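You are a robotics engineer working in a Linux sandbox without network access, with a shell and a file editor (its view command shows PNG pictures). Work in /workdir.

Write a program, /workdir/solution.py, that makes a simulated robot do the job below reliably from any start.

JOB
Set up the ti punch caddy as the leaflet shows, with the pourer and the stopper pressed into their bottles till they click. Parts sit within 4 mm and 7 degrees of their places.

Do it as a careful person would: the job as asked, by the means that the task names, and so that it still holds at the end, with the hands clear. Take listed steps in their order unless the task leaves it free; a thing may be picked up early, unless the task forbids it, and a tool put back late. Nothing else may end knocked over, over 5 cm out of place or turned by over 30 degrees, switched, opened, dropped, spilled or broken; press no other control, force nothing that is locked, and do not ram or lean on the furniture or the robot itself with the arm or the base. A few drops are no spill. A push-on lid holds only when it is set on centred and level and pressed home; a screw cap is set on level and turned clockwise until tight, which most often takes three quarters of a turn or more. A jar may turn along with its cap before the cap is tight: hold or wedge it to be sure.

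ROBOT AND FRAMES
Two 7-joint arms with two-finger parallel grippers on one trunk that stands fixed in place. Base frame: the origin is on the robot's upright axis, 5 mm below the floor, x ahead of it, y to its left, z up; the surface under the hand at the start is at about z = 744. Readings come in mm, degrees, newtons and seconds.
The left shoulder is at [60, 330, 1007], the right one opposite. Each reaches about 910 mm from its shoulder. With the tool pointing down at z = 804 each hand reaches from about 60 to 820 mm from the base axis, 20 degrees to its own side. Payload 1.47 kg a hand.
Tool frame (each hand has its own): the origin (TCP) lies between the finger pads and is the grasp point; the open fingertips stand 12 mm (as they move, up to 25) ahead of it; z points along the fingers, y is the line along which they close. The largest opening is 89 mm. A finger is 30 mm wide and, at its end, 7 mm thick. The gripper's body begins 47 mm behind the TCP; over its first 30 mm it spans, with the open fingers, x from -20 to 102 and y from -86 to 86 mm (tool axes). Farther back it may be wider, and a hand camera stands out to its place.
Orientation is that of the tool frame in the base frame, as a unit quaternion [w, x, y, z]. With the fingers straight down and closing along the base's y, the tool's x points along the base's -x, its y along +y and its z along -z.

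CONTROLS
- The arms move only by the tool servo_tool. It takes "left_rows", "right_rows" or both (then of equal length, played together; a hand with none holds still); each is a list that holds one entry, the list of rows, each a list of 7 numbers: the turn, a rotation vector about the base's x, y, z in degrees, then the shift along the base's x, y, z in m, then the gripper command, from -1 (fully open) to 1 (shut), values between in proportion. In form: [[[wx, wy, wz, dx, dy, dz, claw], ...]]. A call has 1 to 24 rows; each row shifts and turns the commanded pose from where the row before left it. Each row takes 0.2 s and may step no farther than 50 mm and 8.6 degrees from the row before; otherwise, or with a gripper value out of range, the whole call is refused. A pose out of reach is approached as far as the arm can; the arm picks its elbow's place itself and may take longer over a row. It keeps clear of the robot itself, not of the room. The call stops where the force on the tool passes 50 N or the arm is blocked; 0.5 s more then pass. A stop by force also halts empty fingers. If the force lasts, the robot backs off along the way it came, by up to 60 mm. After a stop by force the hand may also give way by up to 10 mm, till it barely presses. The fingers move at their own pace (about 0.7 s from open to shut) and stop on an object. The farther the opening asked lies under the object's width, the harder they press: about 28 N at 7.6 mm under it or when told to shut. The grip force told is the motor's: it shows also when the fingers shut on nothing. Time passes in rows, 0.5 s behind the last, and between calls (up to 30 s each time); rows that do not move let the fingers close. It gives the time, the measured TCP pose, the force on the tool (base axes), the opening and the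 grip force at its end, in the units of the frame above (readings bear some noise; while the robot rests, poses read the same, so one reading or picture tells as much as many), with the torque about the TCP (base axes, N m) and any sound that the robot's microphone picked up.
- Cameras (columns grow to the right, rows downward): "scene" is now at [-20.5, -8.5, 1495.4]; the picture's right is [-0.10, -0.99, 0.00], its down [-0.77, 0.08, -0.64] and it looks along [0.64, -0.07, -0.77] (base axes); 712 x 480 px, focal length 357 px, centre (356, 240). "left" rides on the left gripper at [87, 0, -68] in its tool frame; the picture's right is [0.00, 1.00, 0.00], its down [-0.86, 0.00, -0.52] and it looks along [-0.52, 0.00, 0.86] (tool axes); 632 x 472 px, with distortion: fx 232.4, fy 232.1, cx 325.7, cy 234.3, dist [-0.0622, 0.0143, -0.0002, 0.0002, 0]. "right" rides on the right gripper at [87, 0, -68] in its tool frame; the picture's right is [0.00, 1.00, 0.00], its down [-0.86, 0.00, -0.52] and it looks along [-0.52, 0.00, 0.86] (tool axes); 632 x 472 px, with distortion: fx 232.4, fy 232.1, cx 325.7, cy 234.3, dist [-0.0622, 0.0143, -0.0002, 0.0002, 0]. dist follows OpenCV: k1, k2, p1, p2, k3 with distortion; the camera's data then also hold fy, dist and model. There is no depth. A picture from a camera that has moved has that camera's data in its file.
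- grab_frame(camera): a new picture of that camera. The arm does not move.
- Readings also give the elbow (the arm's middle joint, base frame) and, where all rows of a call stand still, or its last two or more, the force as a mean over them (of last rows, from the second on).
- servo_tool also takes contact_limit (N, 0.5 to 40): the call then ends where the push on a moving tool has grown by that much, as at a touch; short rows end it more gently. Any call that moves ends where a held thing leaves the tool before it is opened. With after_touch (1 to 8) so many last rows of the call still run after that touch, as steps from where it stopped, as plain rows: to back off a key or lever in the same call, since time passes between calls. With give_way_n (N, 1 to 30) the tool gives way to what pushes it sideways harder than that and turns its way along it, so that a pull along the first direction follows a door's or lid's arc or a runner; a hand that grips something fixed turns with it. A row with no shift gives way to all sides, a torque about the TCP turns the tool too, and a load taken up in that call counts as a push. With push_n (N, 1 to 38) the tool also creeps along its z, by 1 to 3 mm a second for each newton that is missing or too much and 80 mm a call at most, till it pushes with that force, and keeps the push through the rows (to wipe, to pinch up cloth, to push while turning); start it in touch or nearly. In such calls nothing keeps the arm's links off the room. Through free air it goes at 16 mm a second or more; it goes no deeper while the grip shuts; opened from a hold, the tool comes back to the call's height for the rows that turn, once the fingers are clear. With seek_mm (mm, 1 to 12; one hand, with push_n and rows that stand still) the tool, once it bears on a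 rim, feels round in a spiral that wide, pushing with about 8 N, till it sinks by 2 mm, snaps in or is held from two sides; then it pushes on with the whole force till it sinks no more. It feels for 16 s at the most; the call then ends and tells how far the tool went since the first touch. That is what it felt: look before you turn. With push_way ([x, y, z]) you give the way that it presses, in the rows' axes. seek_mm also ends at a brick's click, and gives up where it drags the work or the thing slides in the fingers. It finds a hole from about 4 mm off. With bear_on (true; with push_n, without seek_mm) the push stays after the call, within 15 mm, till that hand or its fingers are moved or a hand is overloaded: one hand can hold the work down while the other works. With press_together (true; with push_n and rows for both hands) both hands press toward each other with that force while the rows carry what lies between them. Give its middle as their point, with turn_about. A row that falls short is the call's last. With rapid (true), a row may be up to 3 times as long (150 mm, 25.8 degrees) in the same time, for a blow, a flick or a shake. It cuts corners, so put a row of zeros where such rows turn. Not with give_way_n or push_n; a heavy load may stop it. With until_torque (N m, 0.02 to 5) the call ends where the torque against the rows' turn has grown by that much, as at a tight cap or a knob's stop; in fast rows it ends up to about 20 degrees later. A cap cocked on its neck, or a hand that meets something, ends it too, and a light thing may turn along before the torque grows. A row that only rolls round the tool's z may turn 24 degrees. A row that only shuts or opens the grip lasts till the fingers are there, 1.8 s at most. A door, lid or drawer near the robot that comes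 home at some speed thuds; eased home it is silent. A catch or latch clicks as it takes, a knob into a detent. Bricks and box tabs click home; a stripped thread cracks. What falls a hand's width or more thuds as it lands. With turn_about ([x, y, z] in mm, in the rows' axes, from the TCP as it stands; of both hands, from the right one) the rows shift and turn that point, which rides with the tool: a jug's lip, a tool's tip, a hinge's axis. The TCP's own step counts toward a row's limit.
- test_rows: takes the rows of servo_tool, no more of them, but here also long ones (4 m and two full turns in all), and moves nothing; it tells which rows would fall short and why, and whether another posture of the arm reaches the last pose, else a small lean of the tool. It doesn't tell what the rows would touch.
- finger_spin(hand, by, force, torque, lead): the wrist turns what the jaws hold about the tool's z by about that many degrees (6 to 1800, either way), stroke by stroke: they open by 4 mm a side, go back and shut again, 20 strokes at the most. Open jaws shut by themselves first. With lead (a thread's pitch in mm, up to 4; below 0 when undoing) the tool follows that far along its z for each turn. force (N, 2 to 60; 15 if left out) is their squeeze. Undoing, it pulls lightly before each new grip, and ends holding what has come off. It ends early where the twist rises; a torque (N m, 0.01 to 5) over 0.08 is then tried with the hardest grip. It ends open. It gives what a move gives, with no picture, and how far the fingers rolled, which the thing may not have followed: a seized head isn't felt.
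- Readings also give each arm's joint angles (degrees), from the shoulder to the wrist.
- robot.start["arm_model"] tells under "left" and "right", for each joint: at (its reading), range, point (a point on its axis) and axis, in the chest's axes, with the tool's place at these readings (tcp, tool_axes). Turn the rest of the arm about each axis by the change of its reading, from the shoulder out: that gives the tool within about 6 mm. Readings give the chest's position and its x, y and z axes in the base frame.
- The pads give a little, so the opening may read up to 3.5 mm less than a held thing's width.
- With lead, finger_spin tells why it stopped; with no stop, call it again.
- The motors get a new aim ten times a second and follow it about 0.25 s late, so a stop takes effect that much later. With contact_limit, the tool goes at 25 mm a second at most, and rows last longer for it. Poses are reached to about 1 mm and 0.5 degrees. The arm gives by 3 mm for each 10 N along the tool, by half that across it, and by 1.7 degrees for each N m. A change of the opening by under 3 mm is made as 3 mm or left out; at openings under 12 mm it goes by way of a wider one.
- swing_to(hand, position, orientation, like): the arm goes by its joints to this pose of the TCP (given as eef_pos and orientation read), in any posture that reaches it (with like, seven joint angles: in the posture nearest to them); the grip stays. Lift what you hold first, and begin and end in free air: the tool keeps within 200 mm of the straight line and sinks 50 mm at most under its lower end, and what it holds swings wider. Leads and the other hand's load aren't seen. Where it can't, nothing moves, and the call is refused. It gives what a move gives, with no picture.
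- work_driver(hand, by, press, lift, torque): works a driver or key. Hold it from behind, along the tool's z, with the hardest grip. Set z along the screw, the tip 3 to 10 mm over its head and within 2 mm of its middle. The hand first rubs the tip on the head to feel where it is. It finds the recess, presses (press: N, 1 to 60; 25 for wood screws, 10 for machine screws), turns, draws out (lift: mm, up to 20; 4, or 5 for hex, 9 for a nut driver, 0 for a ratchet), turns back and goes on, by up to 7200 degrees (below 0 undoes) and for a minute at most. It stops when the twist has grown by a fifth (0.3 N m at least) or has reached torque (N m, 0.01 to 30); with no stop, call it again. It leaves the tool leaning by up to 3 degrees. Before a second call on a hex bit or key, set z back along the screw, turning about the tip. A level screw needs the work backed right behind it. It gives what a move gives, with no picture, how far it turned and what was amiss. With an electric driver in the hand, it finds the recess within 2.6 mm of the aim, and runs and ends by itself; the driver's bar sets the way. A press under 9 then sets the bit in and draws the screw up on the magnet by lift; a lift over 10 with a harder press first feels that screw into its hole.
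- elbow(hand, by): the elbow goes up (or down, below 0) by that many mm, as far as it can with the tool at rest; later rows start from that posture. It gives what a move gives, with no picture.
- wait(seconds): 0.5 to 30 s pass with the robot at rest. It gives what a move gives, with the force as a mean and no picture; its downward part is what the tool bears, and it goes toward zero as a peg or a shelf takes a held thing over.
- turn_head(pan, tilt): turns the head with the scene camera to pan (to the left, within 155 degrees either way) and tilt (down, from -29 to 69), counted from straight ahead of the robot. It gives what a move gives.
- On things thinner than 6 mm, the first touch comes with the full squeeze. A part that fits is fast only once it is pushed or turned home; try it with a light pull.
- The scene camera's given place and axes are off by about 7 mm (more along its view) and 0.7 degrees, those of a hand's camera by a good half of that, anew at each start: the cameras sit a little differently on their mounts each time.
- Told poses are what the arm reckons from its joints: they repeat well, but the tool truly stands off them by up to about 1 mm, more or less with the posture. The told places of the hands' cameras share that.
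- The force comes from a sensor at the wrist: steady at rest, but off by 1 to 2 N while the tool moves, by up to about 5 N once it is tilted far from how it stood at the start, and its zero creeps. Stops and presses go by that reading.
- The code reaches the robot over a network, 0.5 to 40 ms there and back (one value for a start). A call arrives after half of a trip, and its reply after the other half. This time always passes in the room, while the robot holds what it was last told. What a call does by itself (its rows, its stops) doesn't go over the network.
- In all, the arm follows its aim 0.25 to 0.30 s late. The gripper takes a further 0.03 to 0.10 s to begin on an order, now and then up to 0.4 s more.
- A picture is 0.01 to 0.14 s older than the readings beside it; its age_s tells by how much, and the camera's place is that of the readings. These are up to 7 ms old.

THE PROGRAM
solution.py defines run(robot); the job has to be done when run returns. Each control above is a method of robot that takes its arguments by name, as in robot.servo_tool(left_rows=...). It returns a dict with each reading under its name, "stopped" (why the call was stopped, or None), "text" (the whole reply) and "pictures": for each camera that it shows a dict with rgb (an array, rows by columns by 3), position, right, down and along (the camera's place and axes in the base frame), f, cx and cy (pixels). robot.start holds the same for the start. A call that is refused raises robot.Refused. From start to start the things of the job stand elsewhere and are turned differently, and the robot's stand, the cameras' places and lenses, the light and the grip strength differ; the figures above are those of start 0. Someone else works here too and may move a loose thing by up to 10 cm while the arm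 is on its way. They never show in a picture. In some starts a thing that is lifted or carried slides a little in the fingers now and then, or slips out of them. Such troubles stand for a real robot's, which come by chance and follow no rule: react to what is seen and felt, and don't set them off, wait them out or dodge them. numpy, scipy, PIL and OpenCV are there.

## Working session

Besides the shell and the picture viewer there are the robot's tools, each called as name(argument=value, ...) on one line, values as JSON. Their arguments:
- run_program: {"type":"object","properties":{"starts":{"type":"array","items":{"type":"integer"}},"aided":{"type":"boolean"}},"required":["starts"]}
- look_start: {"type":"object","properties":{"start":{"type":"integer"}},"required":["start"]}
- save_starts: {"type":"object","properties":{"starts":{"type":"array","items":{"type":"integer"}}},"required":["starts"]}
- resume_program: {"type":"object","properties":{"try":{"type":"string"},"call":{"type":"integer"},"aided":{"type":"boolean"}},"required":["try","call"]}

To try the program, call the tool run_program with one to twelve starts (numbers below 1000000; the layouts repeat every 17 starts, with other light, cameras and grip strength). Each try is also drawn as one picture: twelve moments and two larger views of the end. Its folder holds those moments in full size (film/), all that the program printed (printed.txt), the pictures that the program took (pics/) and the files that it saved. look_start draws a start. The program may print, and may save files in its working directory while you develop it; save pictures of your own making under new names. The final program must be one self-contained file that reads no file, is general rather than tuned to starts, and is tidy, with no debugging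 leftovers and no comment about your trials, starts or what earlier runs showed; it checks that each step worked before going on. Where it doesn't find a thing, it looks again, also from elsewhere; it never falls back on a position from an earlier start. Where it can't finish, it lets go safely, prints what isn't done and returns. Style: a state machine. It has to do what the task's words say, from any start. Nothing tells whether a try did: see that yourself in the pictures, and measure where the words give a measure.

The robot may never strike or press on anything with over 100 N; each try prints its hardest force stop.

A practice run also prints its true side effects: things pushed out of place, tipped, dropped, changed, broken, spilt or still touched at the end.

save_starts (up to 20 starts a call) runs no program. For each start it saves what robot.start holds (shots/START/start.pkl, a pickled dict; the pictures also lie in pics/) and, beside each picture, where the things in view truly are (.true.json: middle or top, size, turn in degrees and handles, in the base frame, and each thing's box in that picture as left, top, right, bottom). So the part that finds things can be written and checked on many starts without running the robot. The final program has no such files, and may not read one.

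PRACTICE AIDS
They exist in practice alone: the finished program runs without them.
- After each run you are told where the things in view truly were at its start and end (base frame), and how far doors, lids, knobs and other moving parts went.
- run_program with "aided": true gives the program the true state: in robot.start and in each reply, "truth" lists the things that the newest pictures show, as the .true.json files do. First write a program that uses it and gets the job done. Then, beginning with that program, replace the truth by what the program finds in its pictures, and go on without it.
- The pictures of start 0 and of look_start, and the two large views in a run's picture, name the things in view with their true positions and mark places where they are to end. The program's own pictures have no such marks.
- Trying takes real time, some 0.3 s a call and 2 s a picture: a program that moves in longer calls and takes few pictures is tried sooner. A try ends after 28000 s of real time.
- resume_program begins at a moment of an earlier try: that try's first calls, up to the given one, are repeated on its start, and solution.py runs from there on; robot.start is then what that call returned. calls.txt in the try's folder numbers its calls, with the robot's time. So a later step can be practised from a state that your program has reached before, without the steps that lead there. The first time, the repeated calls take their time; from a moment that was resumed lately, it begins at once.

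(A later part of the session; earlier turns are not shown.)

```bash
cd /workdir && cat src/70_arm.py src/80_job.py
```

```text
# -------------------------------------------------------------------- arms

OPEN = 89.0


class Trouble(Exception):
    """A step did not work."""


class Arm:
    """One arm with its hand and camera, and its latest readings."""

    def __init__(self, robot, hand, scene):
        self.robot, self.hand, self.scene = robot, hand, scene
        self.side = 1 if hand == "left" else -1
        self.kinematics = Kinematics(robot.start["arm_model"][hand], robot.start["chest position"])
        self.reply = robot.start
        self.aim, self.opening = self.pose, OPEN        # as last commanded
        self.other = None

    def reading(self, name):
        return np.array(self.reply[f"{self.hand}_{name}"], float)

    @property
    def pose(self):
        T = shift(*self.reading("eef_pos"))
        T[:3, :3] = Rotation.from_quat(np.roll(self.reading("orientation"), -1)).as_matrix()
        return T

    @property
    def joints(self):
        return self.reading("joint angles")

    @property
    def width(self):
        return float(self.reading("gripper_width"))

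    @property
    def gripping(self):
        return self.width > 3 and self.reading("gripper_force") > 2

    @cached_property
    def parked(self):
        """The posture in which the arm waits while the other one works."""
        return self.lookout(*PARK)

    @cached_property
    def parked_cloud(self):
        F = self.kinematics.frames(self.parked)
        return np.vstack([apply(F[k], grid(zip(s[:3] - s[3:6], s[:3] + s[3:6]), 45))
                          for k, solids in {**LINK_SOLIDS, 7: gripper(OPEN)}.items() for s in solids])

    def look(self):
        self.reply = self.robot.wait(seconds=0.5)
        picture = self.robot.grab_frame(camera=self.hand)["pictures"][self.hand]
        return View(picture, self.scene.cameras[self.hand], self.reading("eef_pos"), self.width)

    def rows(self, steps):
        claw = 1 - 2 * self.opening / OPEN
        rows = [[*map(float, s[3:]), *(float(d) / 1000 for d in s[:3]), claw] for s in steps]
        return {f"{self.hand}_rows": [rows]}

    def reaches(self, poses):
        steps = [difference(a, b) for a, b in zip((self.aim, *poses), poses)]
        return "every row is in reach" in self.robot.test_rows(**self.rows(steps))["text"]

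    def step(self, steps, **options):
        """Plays steps of shift and turn; false if something stopped them."""
        for k in range(0, len(steps), 24):
            self.reply = self.robot.servo_tool(**self.rows(steps[k:k + 24]), **options)
            if self.reply["stopped"]:
                self.aim = self.pose
                return False
        self.aim = reduce(nudged, steps, self.aim)
        return True

    def move(self, *poses, pace=15, **options):
        """Goes straight through the poses, by `pace` mm a row."""
        steps = []
        for a, b in zip((self.aim, *poses), poses):
            way = difference(a, b)
            count = 1 + int(max(np.linalg.norm(way[:3]) / pace, np.linalg.norm(way[3:]) / 6))
            steps += [way / count] * count
        return self.step(steps, **options)

    def jaws(self, opening):
        opening = float(np.clip(opening, 0, OPEN))
        if opening != self.opening:
            self.opening = opening
            self.step(np.zeros((2, 6)))

    def grip(self, width, gently):
        """Shuts the jaws on a thing of that width, or closes them in steps till they just press."""
        for opening in np.arange(width - 5, width - 12, -3) if gently else (0,):
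            self.jaws(opening)
            if self.reading("gripper_force") > 5:
                break

    def push_till_click(self):
        """Pushes straight down, ever harder, while keeping the tool from straying; true at a click."""
        rest, spot, force = self.reading("ft_force"), self.pose[:3, 3], np.zeros(3)
        while force[2] < MOST_PUSH - 2 and self.pose[2, 3] > spot[2] - 14:
            lag = (self.aim - self.pose)[:3, 3]
            way = 0.3 * force + 0.7 * (spot - self.pose[:3, 3])
            way[2] = -np.clip((MOST_PUSH - force[2]) / 3, 1, 4)
            if lag[2] < -MOST_LAG:
                way = lag * min(MOST_PUSH / max(force[2], 1) - 1, 1)
            free = self.step([np.r_[way, 0, 0, 0]])
            if any(sound in str(self.reply.get("heard")) for sound in ("snap", "click")):
                return True
            if not free:
                break
            force = self.reading("ft_force") - rest
        return False

    def swing(self, posture):
        """Goes to a posture by the joints; false where that is refused."""
        T = self.kinematics.tool(posture)
        quaternion = np.roll(Rotation.from_matrix(T[:3, :3]).as_quat(), 1)
        try:
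            self.reply = self.robot.swing_to(hand=self.hand, position=T[:3, 3].tolist(),
                                             orientation=quaternion.tolist(), like=posture.tolist())
        except self.robot.Refused:
            return False
        self.aim = self.pose
        return True

    def assume(self, posture):
        """Goes to a posture; by rows where the wrist is to bend up, as a swing may flip it there."""
        count = 2 + int(np.abs(posture - self.joints).max() / 10)
        way = self.kinematics.tool(line(self.joints, posture, min(count, 24))[1:])
        if (posture[5] < 5 and self.reaches(way)) or not self.swing(posture):
            if self.move(*way, pace=25) and self.astray(posture, 12):
                self.swing(posture)
        if self.reply["stopped"] or np.abs(difference(self.pose, way[-1])).max() > 6:
            self.aim = self.pose
            raise Trouble(f"the {self.hand} arm did not arrive ({self.reply['stopped']})")

    def travel(self, posture, opening=None, held=None):
        """Goes to a posture by a free route, with that opening or with the named part in the hand."""
        space = Space(self.scene, self, [held])
        if opening is not None:
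            if min(space.hand_room(self.pose, w) for w in np.linspace(self.width, opening, 4)[1:].round()) < 0:
                self.park()
            self.jaws(opening)
        load = held and (KINDS[held].shape, inv(self.pose) @ self.scene.things[held].pose)
        for tries_left in (2, 1, 0):
            for stop in space.way_to(posture, load):
                self.assume(stop)
                if held:
                    self.scene.things[held].pose = self.pose @ load[1]
                if tries_left and self.astray(stop) and not np.allclose(stop, posture):
                    break
            else:
                return

    def astray(self, posture, limit=120):
        """Whether a link of the arm stands far from where the posture has it."""
        return np.ptp(self.kinematics.frames([posture, self.joints])[..., :3, 3], axis=0).max() > limit

    def lookout(self, x, y, azimuth, tilt):
        """The posture for a pose high over the table; y and azimuth count toward the arm's own side."""
        Q, awkward = self.kinematics.postures(shift(x, self.side * y, HIGH) @ pointing(self.side * azimuth, tilt))
        return Q[awkward.argmin()]

    def park(self):
        if np.abs(difference(self.pose, self.kinematics.tool(self.parked))).max() > 6 or self.astray(self.parked):
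            self.travel(self.parked)


# ----------------------------------------------------------------- the job

LOOKOUTS = ([(660, 430, 10, 40), (730, 130, -17, 45), (470, 120, -28, 35), (430, 330, 50, 35)],
            [(560, 520, 20, 30), (760, 280, 0, 50), (620, 40, -25, 35), (380, 200, -15, 15)],
            [(640, 330, 60, 40), (560, 200, -55, 30), (340, 450, 35, 25)])
MOST_TROUBLES = 16
MOST_PUSH = 44      # N
MOST_LAG = 27       # mm by which a pressing tool may stay behind its aim and not count as blocked


def probing_pattern():
    """Offsets at which to feel for a seat: a little across the pads (x), and farther along them (y)."""
    spots = [(1.8 * i, 2.1 * (j + i % 2 / 2), 0) for i in range(-2, 3) for j in range(-5, 6)]
    return sorted((s for s in spots if np.hypot(2.6 * s[0], s[1]) < 11), key=lambda s: np.hypot(1.5 * s[0], s[1]))


class State(Enum):
    RISE = auto()
    SURVEY = auto()
    CHOOSE = auto()
    PLAN = auto()
    REACH = auto()
    GRASP = auto()
    ADJUST = auto()
    LIFT = auto()
    CARRY = auto()
    LAY = auto()
    INSERT = auto()
    RELEASE = auto()
    INSPECT = auto()
    PRESS = auto()
    RECOVER = auto()
    FINISH = auto()
    DONE = auto()


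class Job:
    """The state machine. Each state is the method of its name, and returns the next state."""

    def __init__(self, robot):
        self.robot, self.scene, self.state = robot, Scene(), State.RISE
        self.arms = [Arm(robot, hand, self.scene) for hand in HANDS]
        self.arms[0].other, self.arms[1].other = self.arms[::-1]
        self.arm, self.name, self.transfer = self.arms[0], None, None
        self.way_back = None            # the posture over the spot from which the held part came
        self.calibrated = False
        self.placed, self.pressed = {}, {}      # by part, any doubt that is left about that step
        self.spurned = []               # tool poses at which a grasp has led to trouble
        self.missed = np.zeros(3)       # where a part last failed to show before the hand
        self.visits, self.failures = Counter(), Counter()

    def run(self):
        while self.state is not State.DONE and self.failures.total() < MOST_TROUBLES + 4:
            self.visits[self.state, self.name] += 1
            try:
                self.state = getattr(self, self.state.name.lower())()
            except (Trouble, self.robot.Refused) as trouble:
                print(f"{self.state.name.lower()}: {trouble}")
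                self.failures[self.state, self.name] += 1
                self.state = State.RECOVER
        lacking = [f"the {name} {self.shortfall(name)}" for name in PARTS if self.shortfall(name)]
        print(f"Not done: {'; '.join(lacking)}." if lacking else "The caddy is set up.")

    def shortfall(self, name):
        """What is undone or in doubt about a part, if anything."""
        if not self.scene.seated(name):
            return "is not in its seat"
        if PARTS[name].cap and name not in self.pressed:
            return "is not pressed home"
        return self.placed.get(name, "is not checked in its seat") or self.pressed.get(name)

    @property
    def undone(self):
        return [name for name, part in PARTS.items()
                if name not in self.placed or (part.cap and name not in self.pressed)]

    @property
    def failed(self):
        """How often the present state has gone wrong for the present part."""
        return self.failures[self.state, self.name]

    @property
    def thing(self):
        return self.scene.things[self.transfer.name]

    def use(self, arm):
        arm.other.park()
        self.arm = arm

    def accept(self, done, doubt=None):
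        """Ticks off the present part among those placed or those pressed."""
        done[self.name] = doubt
        return State.CHOOSE

    def rise(self):
        """Takes both hands up and out to the sides, the outer one first."""
        for arm in sorted(self.arms, key=lambda arm: -arm.side * arm.pose[1, 3]):
            high = shift(z=HIGH - arm.pose[2, 3]) @ arm.pose
            arm.move(high, shift(y=arm.side * PARK[1] - high[1, 3]) @ high, pace=35)
        for arm in self.arms:
            arm.assume(arm.parked)
        return State.SURVEY

    def survey(self):
        """Looks over the table, from more places if something is missing."""
        scene, views = self.scene, []
        for lookouts, merit in zip(LOOKOUTS, MERITS):
            for arm in (self.arm, self.arm.other):
                self.use(arm)
                for lookout in (*lookouts, PARK):
                    arm.travel(arm.lookout(*lookout))
                    arm.jaws(OPEN)
                    views.append(arm.look())
            self.calibrated = self.calibrated or scene.orient(views)
            missing = [name for name in KINDS if not (self.calibrated and scene.account_for(name, views, merit))]
            for name in PARTS:
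                if name in missing or not scene.seated(name):
                    self.placed.pop(name, None)
                if not scene.seated(name):
                    self.pressed.pop(name, None)
            lost = [name for name in missing if not scene.seated(name)]
            if not lost:
                return State.CHOOSE
        print(f"Not found: {', '.join(lost)}.")
        return State.FINISH

    def choose(self):
        """Turns to the leaflet's next step; after the last, has everything looked over once more."""
        if not self.undone:
            reviewed, self.name = self.name is None or self.visits[State.SURVEY, None] > 1, None
            return State.FINISH if reviewed else State.SURVEY
        self.name = self.undone[0]
        if self.name in self.placed:
            return State.PRESS
        return State.INSPECT if self.scene.seated(self.name) else State.PLAN

    def plan(self):
        """Finds the next transfer; while the caddy is empty, first those of parts that it would cut off."""
        name, seated, transfer = self.name, self.scene.seated(self.name), None
        if self.visits[State.PLAN, name] <= (40 if seated else 25) and self.visits[State.ADJUST, name] <= 6:
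            if not (self.placed or seated) and self.visits[State.LAY, name] < 4:
                transfer = fetching(self.scene, self.arms, self.spurned)
            transfer = transfer or next_transfer(self.scene, self.arms, name, self.spurned)
        if transfer:
            self.transfer = transfer
            return State.REACH
        if seated:
            return self.accept(self.placed, "may be turned or lean in its seat")
        if self.failed < 2:
            raise Trouble(f"no way found to set the {name}")
        return State.FINISH

    def reach(self):
        """Brings the hand before the part and sees whether that is still there; in doubt, a survey decides."""
        transfer, planned = self.transfer, self.thing.pose
        self.use(transfer.arm)
        self.arm.travel(transfer.posture, transfer.width + 2 * PLAY)
        view = self.arm.look()
        self.scene.watch(view, transfer.name)
        there = (self.scene.evidence(transfer.name, planned, [view]) > 0.45 if transfer.blind
                 else self.scene.locate(transfer.name, [view]))
        if not there and np.linalg.norm(planned[:3, 3] - self.missed) > 8:
            self.missed = planned[:3, 3]
            raise Trouble(f"the {transfer.name} does not show where it was")
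        change = difference(planned @ transfer.grasp, self.thing.pose @ transfer.grasp)
        return State.GRASP if np.abs(change).max() < 8 else State.PLAN

    def grasp(self):
        """Goes in, closes the jaws, and checks by their width that they have the part."""
        arm, transfer = self.arm, self.transfer
        take, space = self.thing.pose @ transfer.grasp, Space(self.scene, arm, [transfer.name])
        arm.jaws(space.opening(take, transfer.width))
        if not (arm.move(backed(take, 35)) and arm.move(take, pace=4, contact_limit=4)):
            arm.move(backed(take))
            raise Trouble(f"the fingers met something on the way to the {transfer.name}")
        arm.grip(transfer.width, PARTS[transfer.name].soft)
        if not arm.gripping or abs(arm.width - transfer.width) > min(3 + transfer.width / 6, 9):
            self.let_go()
            raise Trouble(f"the fingers missed the {transfer.name}")
        if self.scene.seated(transfer.name):
            return State.ADJUST
        along_pads = difference(np.eye(4), inv(arm.pose) @ take) * (1, 0, 1, 0, 1, 0)
        self.thing.pose = arm.pose @ nudged(np.eye(4), along_pads) @ inv(transfer.grasp)
        return State.LIFT

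    def check_grip(self):
        if not self.arm.gripping:
            raise Trouble(f"the {self.transfer.name} has left the grip")

    def bring(self, *poses, **options):
        """Moves the held part straight through the poses; false if something stopped it."""
        grasp = inv(self.thing.pose) @ self.arm.pose
        arrived = self.arm.move(*(pose @ grasp for pose in poses), **options)
        self.thing.pose = self.arm.pose @ inv(grasp)
        self.check_grip()
        return arrived

    def look_in_hand(self):
        """Measures how the part lies in the fingers; if that keeps failing, the grip's readings must do."""
        name, view = self.transfer.name, self.arm.look()
        self.check_grip()
        if not (self.transfer.blind or self.scene.track_held(name, view) or self.failed > 1):
            raise Trouble(f"the {name} has shifted in the grip")
        self.scene.watch(view, name)
        return view

    def let_go(self):
        arm = self.arm
        space = Space(self.scene, arm, [self.transfer.name])
        arm.jaws(space.opening(arm.pose, max(self.transfer.width, arm.width)))
        arm.move(backed(arm.pose, 15), pace=8)
        arm.move(backed(arm.pose, STANDOFF - 15))
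        self.way_back = None

    def adjust(self):
        """Turns and straightens a seated part where it stands."""
        poses = righting(PARTS[self.name], self.thing.pose, self.transfer.target)
        self.bring(*(shift(z=1.5) @ pose for pose in poses), poses[-1])
        return State.RELEASE

    def lift(self):
        """Raises the part clear of what it rests on, and sees that it came along."""
        if not self.bring(self.scene.hover(self.transfer.name, self.thing.pose), pace=8):
            raise Trouble(f"the {self.transfer.name} does not come free")
        self.way_back = self.arm.joints
        self.look_in_hand()
        return State.CARRY

    def carry(self):
        """Takes the part over its target; turned from it, if it has rolled too far in the fingers."""
        arm, name, transfer = self.arm, self.transfer.name, self.transfer
        grasp, space = inv(self.thing.pose) @ arm.pose, Space(self.scene, arm, [name])
        if not self.scene.seated(name, transfer.target):
            roll = heading((transfer.grasp @ inv(grasp))[:, 0])
            transfer.target = transfer.target @ turn("z", roll)
        for angle in sorted(range(-45, 46, 5), key=abs):
            target = spun(transfer.target, angle)
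            way = [self.scene.hover(name, target) @ grasp, target @ grasp, backed(target @ grasp)]
            posture = space.posture(way, arm.joints)
            if (posture is not None and space.hand_room(way[0], transfer.width) > 0
                    and all(space.hand_room(T, transfer.width + PLAY) > -3 for T in way)):
                transfer.target = target
                arm.travel(posture, held=name)
                return State.INSERT if self.scene.seated(name, target) else State.LAY
        raise Trouble(f"the {name} cannot be set down with this grip")

    def lay(self):
        """Sets the part down on the table, to wait for another grip."""
        self.look_in_hand()
        self.bring(shift(z=6) @ self.transfer.target, pace=6)
        self.bring(shift(z=-2) @ self.transfer.target, pace=2.5, contact_limit=3)
        return State.RELEASE

    def insert(self):
        """Lines the part up over its seat and lowers it, feeling around till it goes in."""
        scene, name = self.scene, self.transfer.name
        part, view = PARTS[name], self.look_in_hand()
        if scene.in_sight(part.base, view) > 0.05:
            if not (scene.track(part.base, [view], UNMOVED, least=0.35) or scene.locate(part.base, [view])):
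                raise Trouble(f"the {part.base} is no longer there")
        moved = (scene.seat(name) - self.transfer.target)[:3, 3]
        target = self.transfer.target = shift(*moved) @ self.transfer.target
        if np.linalg.norm(moved) > 8:
            return State.CARRY
        for x, y, _ in apply(turn("z", heading(self.arm.pose[:, 1])), probing_pattern()):
            above, home = (shift(x, y, z) @ target for z in (part.depth + 6, 2.5 if part.cap else -2.5))
            self.bring(above, pace=6)
            for limit in (3, 4):
                self.bring(home, pace=2.5, contact_limit=limit)
                if self.thing.pose[2, 3] - target[2, 3] < part.entered:
                    return State.RELEASE
            self.bring(above, pace=6)
        raise Trouble(f"the {name} does not go in")

    def release(self):
        """Opens the jaws and backs away; a part on the table is seen to have stayed there."""
        name = self.transfer.name
        self.let_go()
        self.scene.settle(name, self.scene.seated(name, self.transfer.target))
        if self.scene.seated(name):
            return State.INSPECT
        if not self.scene.locate(name, [self.arm.look()]):
            raise Trouble(f"the {name} did not stay where it was laid")
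        return State.PLAN

    def inspect(self):
        """Measures a seated part from several sides."""
        name, scene = self.name, self.scene
        if self.failed > 1:
            return self.accept(self.placed, "could not be measured in its seat")
        views = [self.arm.look()]
        while len(views) <= SIGHTS[name][-1] or not scene.measure(name, views):
            if len(views) > 4:
                raise Trouble(f"the {name} does not show in its seat")
            arm, posture = viewpoint(scene, self.arms, self.arm, name, views)
            self.use(arm)
            arm.travel(posture)
            views.append(arm.look())
        if not scene.seated(name) or abs(scene.misturn(name)) > GOOD_TURN or scene.leans(name):
            return State.PLAN
        return self.accept(self.placed)

    def press(self):
        """Presses a plug down with the fingertips till it clicks."""
        name, scene = self.name, self.scene
        if self.failed > 2:
            return self.accept(self.pressed, "was not heard to click")
        arm, posture, touch, opening = pressing(scene, self.arms, name)
        self.use(arm)
        arm.travel(posture, opening)
        before = scene.things[name].pose
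        scene.track(name, [arm.look()], UNMOVED)
        touch = shift(*(scene.things[name].pose - before)[:3, 3]) @ touch
        arm.move(backed(touch, 50), shift(z=4) @ touch, pace=5, contact_limit=6)
        if arm.push_till_click():
            self.accept(self.pressed)
        arm.move(shift(z=6) @ touch, pace=8)
        arm.move(backed(touch, 60))
        if name not in self.pressed:
            raise Trouble(f"the {name} did not click")
        if not scene.track(name, [arm.look()], UNMOVED, least=0.3):
            raise Trouble(f"the {name} has given way to the side")
        return State.CHOOSE

    def recover(self):
        """After a step that went wrong, sets down what the hand holds, if possible where it was."""
        arm, way_back, self.way_back = self.arm, self.way_back, None
        for name in (self.name, "pourer"):      # a survey would not show that these have turned
            self.placed.pop(name, None)
        if self.transfer:
            self.spurned.append(self.transfer.source @ self.transfer.grasp)
        if arm.gripping:
            if way_back is not None:
                arm.travel(way_back, held=self.transfer.name)
            arm.move(shift(z=self.scene.table - arm.pose[2, 3]) @ arm.pose, pace=3, contact_limit=3)
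            self.let_go()
        elif self.transfer and arm.opening < self.transfer.width:
            clear = shift(z=50) @ arm.pose
            if not arm.move(clear):             # the report of a slip may end the first move
                arm.move(clear)
        return State.SURVEY if self.failures.total() < MOST_TROUBLES else State.FINISH

    def finish(self):
        self.arm.park()
        return State.DONE


def run(robot):
    Job(robot).run()
```

run_program(starts=[532,533,534,535,536,537,538,539,540,541])

```text
start 532: the program ran to its end; ended at 650 s after 475 calls; force stops 0; side effects: none; picture: runs/048_start532/film.png
truly, at the start (base frame, mm): punch caddy middle [742.0, 46.0, 762.0], turned -95.0 degrees; small rum bottle middle [848.0, 77.0, 828.0], turned 34.0 degrees; small syrup bottle middle [715.0, -193.0, 805.0], turned 154.0 degrees; serving lime middle [557.0, 80.0, 755.0], turned 144.0 degrees; small punch glass middle [746.0, 319.0, 778.0], turned 96.0 degrees; forked swizzle stick middle [557.0, -125.0, 751.0], turned 158.0 degrees; rum pourer middle [592.0, -262.0, 755.0], turned 100.0 degrees; syrup stopper middle [581.0, -167.0, 755.0], turned 148.0 degrees; drying block middle [632.0, 21.0, 758.0], turned -94.0 degrees
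truly, at the end (base frame, mm): punch caddy middle [741.0, 46.0, 762.0], turned -94.0 degrees; small rum bottle middle [751.0, 168.0, 842.0], turned -96.0 degrees; small syrup bottle middle [745.0, 93.0, 823.0], turned -95.0 degrees; serving lime middle [740.0, 24.0, 788.0], turned 169.0 degrees; small punch glass middle [733.0, -43.0, 802.0], turned 68.0 degrees; forked swizzle stick middle [731.0, -95.0, 848.0], turned 46.0 degrees; rum pourer middle [751.0, 169.0, 949.0], turned -97.0 degrees; syrup stopper middle [745.0, 93.0, 885.0], turned -159.0 degrees
The caddy is set up.

start 533: the program ran to its end; ended at 235 s after 138 calls; force stops 0; side effects: none; picture: runs/048_start533/film.png
truly, at the start (base frame, mm): punch caddy middle [637.0, 8.0, 756.0], turned -90.0 degrees; small rum bottle middle [770.0, 56.0, 822.0], turned -57.0 degrees; small syrup bottle middle [641.0, -301.0, 800.0], turned -129.0 degrees; serving lime middle [719.0, -318.0, 749.0], turned -92.0 degrees; small punch glass middle [756.0, 297.0, 772.0], turned 176.0 degrees; forked swizzle stick middle [756.0, -170.0, 746.0], turned -70.0 degrees; rum pourer middle [454.0, -74.0, 749.0], turned -123.0 degrees; syrup stopper middle [471.0, -178.0, 749.0], turned 143.0 degrees; drying block middle [543.0, 0.0, 752.0], turned -89.0 degrees
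truly, at the end (base frame, mm): punch caddy middle [637.0, 8.0, 756.0], turned -90.0 degrees; small rum bottle middle [769.0, 190.0, 761.0], turned 6.0 degrees; small syrup bottle middle [641.0, -301.0, 800.0], turned -129.0 degrees; serving lime middle [719.0, -318.0, 749.0], turned -92.0 degrees; small punch glass middle [759.0, 301.0, 772.0], turned -175.0 degrees; forked swizzle stick middle [756.0, -170.0, 746.0], turned -70.0 degrees; rum pourer middle [454.0, -74.0, 749.0], turned -123.0 degrees; syrup stopper middle [471.0, -178.0, 749.0], turned 143.0 degrees
carry: the left arm did not arrive (stopped (left hand): the held thing left the tool; the commanded pose is now the measured one)
plan: no way found to set the rum
plan: no way found to set the rum
Not done: the rum is not in its seat; the pourer is not in its seat; the syrup is not in its seat; the stopper is not in its seat; the lime is not in its seat; the glass is not in its seat; the stick is not in its seat.

start 534: the program ran to its end; ended at 620 s after 463 calls; force stops 0; side effects: none; picture: runs/048_start534/film.png
truly, at the start (base frame, mm): punch caddy middle [724.0, 57.0, 753.0], turned -85.0 degrees; small rum bottle middle [735.0, 280.0, 819.0], turned -27.0 degrees; small syrup bottle middle [620.0, -136.0, 797.0], turned -23.0 degrees; serving lime middle [742.0, -210.0, 747.0], turned 7.0 degrees; small punch glass middle [552.0, 323.0, 770.0], turned 144.0 degrees; forked swizzle stick middle [458.0, -76.0, 743.0], turned 125.0 degrees; rum pourer middle [603.0, -89.0, 747.0], turned 91.0 degrees; syrup stopper middle [581.0, 242.0, 746.0], turned 178.0 degrees; drying block middle [604.0, 32.0, 749.0], turned -95.0 degrees
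truly, at the end (base frame, mm): punch caddy middle [724.0, 57.0, 753.0], turned -85.0 degrees; small rum bottle middle [712.0, 178.0, 833.0], turned -83.0 degrees; small syrup bottle middle [719.0, 105.0, 815.0], turned -83.0 degrees; serving lime middle [726.0, 36.0, 780.0], turned 77.0 degrees; small punch glass middle [732.0, -32.0, 794.0], turned 110.0 degrees; forked swizzle stick middle [738.0, -87.0, 839.0], turned -13.0 degrees; rum pourer middle [712.0, 178.0, 940.0], turned -87.0 degrees; syrup stopper middle [719.0, 105.0, 877.0], turned 175.0 degrees
The caddy is set up.

start 535: the program ran to its end; ended at 749 s after 526 calls; force stops 0; side effects: none; picture: runs/048_start535/film.png
truly, at the start (base frame, mm): punch caddy middle [740.0, 158.0, 761.0], turned 99.0 degrees; small rum bottle middle [754.0, 383.0, 827.0], turned -139.0 degrees; small syrup bottle middle [506.0, -53.0, 804.0], turned -169.0 degrees; serving lime middle [494.0, -225.0, 754.0], turned -70.0 degrees; small punch glass middle [546.0, 346.0, 777.0], turned 78.0 degrees; forked swizzle stick middle [607.0, -100.0, 751.0], turned 68.0 degrees; rum pourer middle [702.0, -162.0, 754.0], turned 93.0 degrees; syrup stopper middle [656.0, -108.0, 754.0], turned 160.0 degrees; drying block middle [535.0, 116.0, 757.0], turned -87.0 degrees
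truly, at the end (base frame, mm): punch caddy middle [740.0, 158.0, 761.0], turned 99.0 degrees; small rum bottle middle [760.0, 38.0, 841.0], turned 99.0 degrees; small syrup bottle middle [748.0, 111.0, 822.0], turned 99.0 degrees; serving lime middle [737.0, 178.0, 787.0], turned -72.0 degrees; small punch glass middle [725.0, 247.0, 801.0], turned 79.0 degrees; forked swizzle stick middle [719.0, 302.0, 847.0], turned 28.0 degrees; rum pourer middle [760.0, 37.0, 948.0], turned 99.0 degrees; syrup stopper middle [748.0, 111.0, 885.0], turned -156.0 degrees
carry: the left arm did not arrive (stopped (left hand): the held thing left the tool; the commanded pose is now the measured one)
grasp: the fingers missed the glass
carry: the left arm did not arrive (stopped (left hand): the held thing left the tool; the commanded pose is now the measured one)
The caddy is set up.

start 536: the program ran to its end; ended at 537 s after 411 calls; force stops 0; side effects: none; picture: runs/048_start536/film.png
truly, at the start (base frame, mm): punch caddy middle [759.0, -175.0, 748.0], turned -97.0 degrees; small rum bottle middle [533.0, 149.0, 814.0], turned -156.0 degrees; small syrup bottle middle [605.0, -261.0, 792.0], turned -64.0 degrees; serving lime middle [738.0, -434.0, 742.0], turned -150.0 degrees; small punch glass middle [732.0, 83.0, 765.0], turned -179.0 degrees; forked swizzle stick middle [495.0, -77.0, 738.0], turned 100.0 degrees; rum pourer middle [676.0, 151.0, 742.0], turned 105.0 degrees; syrup stopper middle [613.0, 132.0, 741.0], turned 78.0 degrees; drying block middle [582.0, -82.0, 744.0], turned -90.0 degrees
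truly, at the end (base frame, mm): punch caddy middle [759.0, -175.0, 748.0], turned -97.0 degrees; small rum bottle middle [774.0, -54.0, 828.0], turned -98.0 degrees; small syrup bottle middle [765.0, -129.0, 810.0], turned -100.0 degrees; serving lime middle [756.0, -196.0, 775.0], turned -82.0 degrees; small punch glass middle [747.0, -266.0, 789.0], turned 162.0 degrees; forked swizzle stick middle [741.0, -319.0, 834.0], turned -25.0 degrees; rum pourer middle [775.0, -54.0, 935.0], turned -98.0 degrees; syrup stopper middle [765.0, -129.0, 872.0], turned 160.0 degrees
The caddy is set up.

start 537: the program ran to its end; ended at 669 s after 473 calls; force stops 0; side effects: none; picture: runs/048_start537/film.png
truly, at the start (base frame, mm): punch caddy middle [666.0, -6.0, 757.0], turned -83.0 degrees; small rum bottle middle [449.0, -64.0, 823.0], turned 39.0 degrees; small syrup bottle middle [735.0, -217.0, 801.0], turned 96.0 degrees; serving lime middle [631.0, -260.0, 750.0], turned -116.0 degrees; small punch glass middle [521.0, 283.0, 773.0], turned -117.0 degrees; forked swizzle stick middle [558.0, 124.0, 746.0], turned -147.0 degrees; rum pourer middle [540.0, -120.0, 750.0], turned -171.0 degrees; syrup stopper middle [773.0, -40.0, 750.0], turned -96.0 degrees; drying block middle [562.0, -20.0, 753.0], turned -83.0 degrees
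truly, at the end (base frame, mm): punch caddy middle [666.0, -6.0, 757.0], turned -83.0 degrees; small rum bottle middle [650.0, 115.0, 837.0], turned -84.0 degrees; small syrup bottle middle [660.0, 42.0, 819.0], turned -81.0 degrees; serving lime middle [669.0, -27.0, 783.0], turned -166.0 degrees; small punch glass middle [676.0, -95.0, 797.0], turned -161.0 degrees; forked swizzle stick middle [684.0, -151.0, 843.0], turned -82.0 degrees; rum pourer middle [650.0, 116.0, 944.0], turned -80.0 degrees; syrup stopper middle [660.0, 42.0, 881.0], turned -149.0 degrees
The caddy is set up.

start 538: the program ran to its end; ended at 638 s after 459 calls; force stops 0; side effects: none; picture: runs/048_start538/film.png
truly, at the start (base frame, mm): punch caddy middle [717.0, 96.0, 765.0], turned 87.0 degrees; small rum bottle middle [483.0, 169.0, 831.0], turned -164.0 degrees; small syrup bottle middle [753.0, -214.0, 809.0], turned -58.0 degrees; serving lime middle [396.0, -238.0, 758.0], turned -105.0 degrees; small punch glass middle [605.0, 34.0, 781.0], turned -120.0 degrees; forked swizzle stick middle [625.0, -215.0, 755.0], turned 93.0 degrees; rum pourer middle [495.0, 253.0, 758.0], turned -92.0 degrees; syrup stopper middle [676.0, -189.0, 758.0], turned 168.0 degrees; drying block middle [527.0, -4.0, 761.0], turned -89.0 degrees
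truly, at the end (base frame, mm): punch caddy middle [716.0, 96.0, 765.0], turned 87.0 degrees; small rum bottle middle [711.0, -26.0, 845.0], turned 86.0 degrees; small syrup bottle middle [714.0, 48.0, 827.0], turned 87.0 degrees; serving lime middle [718.0, 116.0, 791.0], turned -102.0 degrees; small punch glass middle [720.0, 186.0, 805.0], turned -99.0 degrees; forked swizzle stick middle [727.0, 239.0, 851.0], turned 15.0 degrees; rum pourer middle [711.0, -27.0, 952.0], turned 89.0 degrees; syrup stopper middle [714.0, 48.0, 889.0], turned -167.0 degrees
grasp: the fingers missed the glass
The caddy is set up.

start 539: the program ran to its end; ended at 666 s after 453 calls; force stops 0; side effects: none; picture: runs/048_start539/film.png
truly, at the start (base frame, mm): punch caddy middle [654.0, 172.0, 760.0], turned -81.0 degrees; small rum bottle middle [684.0, 397.0, 826.0], turned 19.0 degrees; small syrup bottle middle [812.0, 42.0, 803.0], turned 33.0 degrees; serving lime middle [742.0, -94.0, 753.0], turned -59.0 degrees; small punch glass middle [361.0, 397.0, 776.0], turned -12.0 degrees; forked swizzle stick middle [468.0, 273.0, 750.0], turned 27.0 degrees; rum pourer middle [499.0, -17.0, 753.0], turned 88.0 degrees; syrup stopper middle [777.0, 266.0, 753.0], turned 68.0 degrees; drying block middle [523.0, 96.0, 756.0], turned -67.0 degrees
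truly, at the end (base frame, mm): punch caddy middle [654.0, 172.0, 760.0], turned -81.0 degrees; small rum bottle middle [635.0, 292.0, 840.0], turned -82.0 degrees; small syrup bottle middle [647.0, 219.0, 821.0], turned -79.0 degrees; serving lime middle [742.0, -94.0, 753.0], turned -59.0 degrees; small punch glass middle [361.0, 397.0, 776.0], turned -12.0 degrees; forked swizzle stick middle [468.0, 273.0, 750.0], turned 27.0 degrees; rum pourer middle [635.0, 293.0, 947.0], turned -78.0 degrees; syrup stopper middle [800.0, 358.0, 755.0], turned -26.0 degrees
grasp: the fingers missed the stopper
carry: the left arm did not arrive (stopped (left hand): the held thing left the tool; the commanded pose is now the measured one)
plan: no way found to set the stopper
plan: no way found to set the stopper
Not done: the stopper is not in its seat; the lime is not in its seat; the glass is not in its seat; the stick is not in its seat.

start 540: the program ran to its end; ended at 544 s after 412 calls; force stops 0; side effects: none; picture: runs/048_start540/film.png
truly, at the start (base frame, mm): punch caddy middle [730.0, 247.0, 754.0], turned -94.0 degrees; small rum bottle middle [551.0, 321.0, 820.0], turned 110.0 degrees; small syrup bottle middle [580.0, -84.0, 798.0], turned 4.0 degrees; serving lime middle [612.0, -17.0, 747.0], turned -85.0 degrees; small punch glass middle [572.0, 112.0, 770.0], turned -42.0 degrees; forked swizzle stick middle [734.0, -11.0, 744.0], turned -151.0 degrees; rum pourer middle [604.0, 216.0, 748.0], turned -71.0 degrees; syrup stopper middle [675.0, -148.0, 747.0], turned -117.0 degrees; drying block middle [496.0, -37.0, 750.0], turned -91.0 degrees
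truly, at the end (base frame, mm): punch caddy middle [730.0, 247.0, 754.0], turned -94.0 degrees; small rum bottle middle [738.0, 369.0, 834.0], turned -94.0 degrees; small syrup bottle middle [733.0, 295.0, 816.0], turned -97.0 degrees; serving lime middle [729.0, 226.0, 780.0], turned -178.0 degrees; small punch glass middle [723.0, 158.0, 794.0], turned -34.0 degrees; forked swizzle stick middle [720.0, 102.0, 840.0], turned -23.0 degrees; rum pourer middle [738.0, 370.0, 941.0], turned -94.0 degrees; syrup stopper middle [733.0, 295.0, 878.0], turned 149.0 degrees
The caddy is set up.

start 541: the program ran to its end; ended at 804 s after 585 calls; force stops 0; side effects: none; picture: runs/048_start541/film.png
truly, at the start (base frame, mm): punch caddy middle [709.0, -40.0, 763.0], turned -96.0 degrees; small rum bottle middle [816.0, -119.0, 829.0], turned 109.0 degrees; small syrup bottle middle [588.0, -250.0, 806.0], turned 175.0 degrees; serving lime middle [650.0, -431.0, 756.0], turned 10.0 degrees; small punch glass middle [555.0, 170.0, 779.0], turned -70.0 degrees; forked swizzle stick middle [635.0, -314.0, 752.0], turned -28.0 degrees; rum pourer middle [756.0, 235.0, 756.0], turned 44.0 degrees; syrup stopper middle [521.0, 9.0, 756.0], turned 17.0 degrees; drying block middle [567.0, 8.0, 759.0], turned -116.0 degrees
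truly, at the end (base frame, mm): punch caddy middle [709.0, -40.0, 763.0], turned -96.0 degrees; small rum bottle middle [723.0, 81.0, 843.0], turned -94.0 degrees; small syrup bottle middle [715.0, 9.0, 824.0], turned -93.0 degrees; serving lime middle [707.0, -60.0, 789.0], turned -59.0 degrees; small punch glass middle [701.0, -129.0, 803.0], turned 40.0 degrees; forked swizzle stick middle [695.0, -183.0, 849.0], turned 48.0 degrees; rum pourer middle [723.0, 82.0, 950.0], turned -96.0 degrees; syrup stopper middle [715.0, 9.0, 886.0], turned 160.0 degrees
carry: the right arm did not arrive (stopped (right hand): the held thing left the tool; the commanded pose is now the measured one)
The caddy is set up.
```

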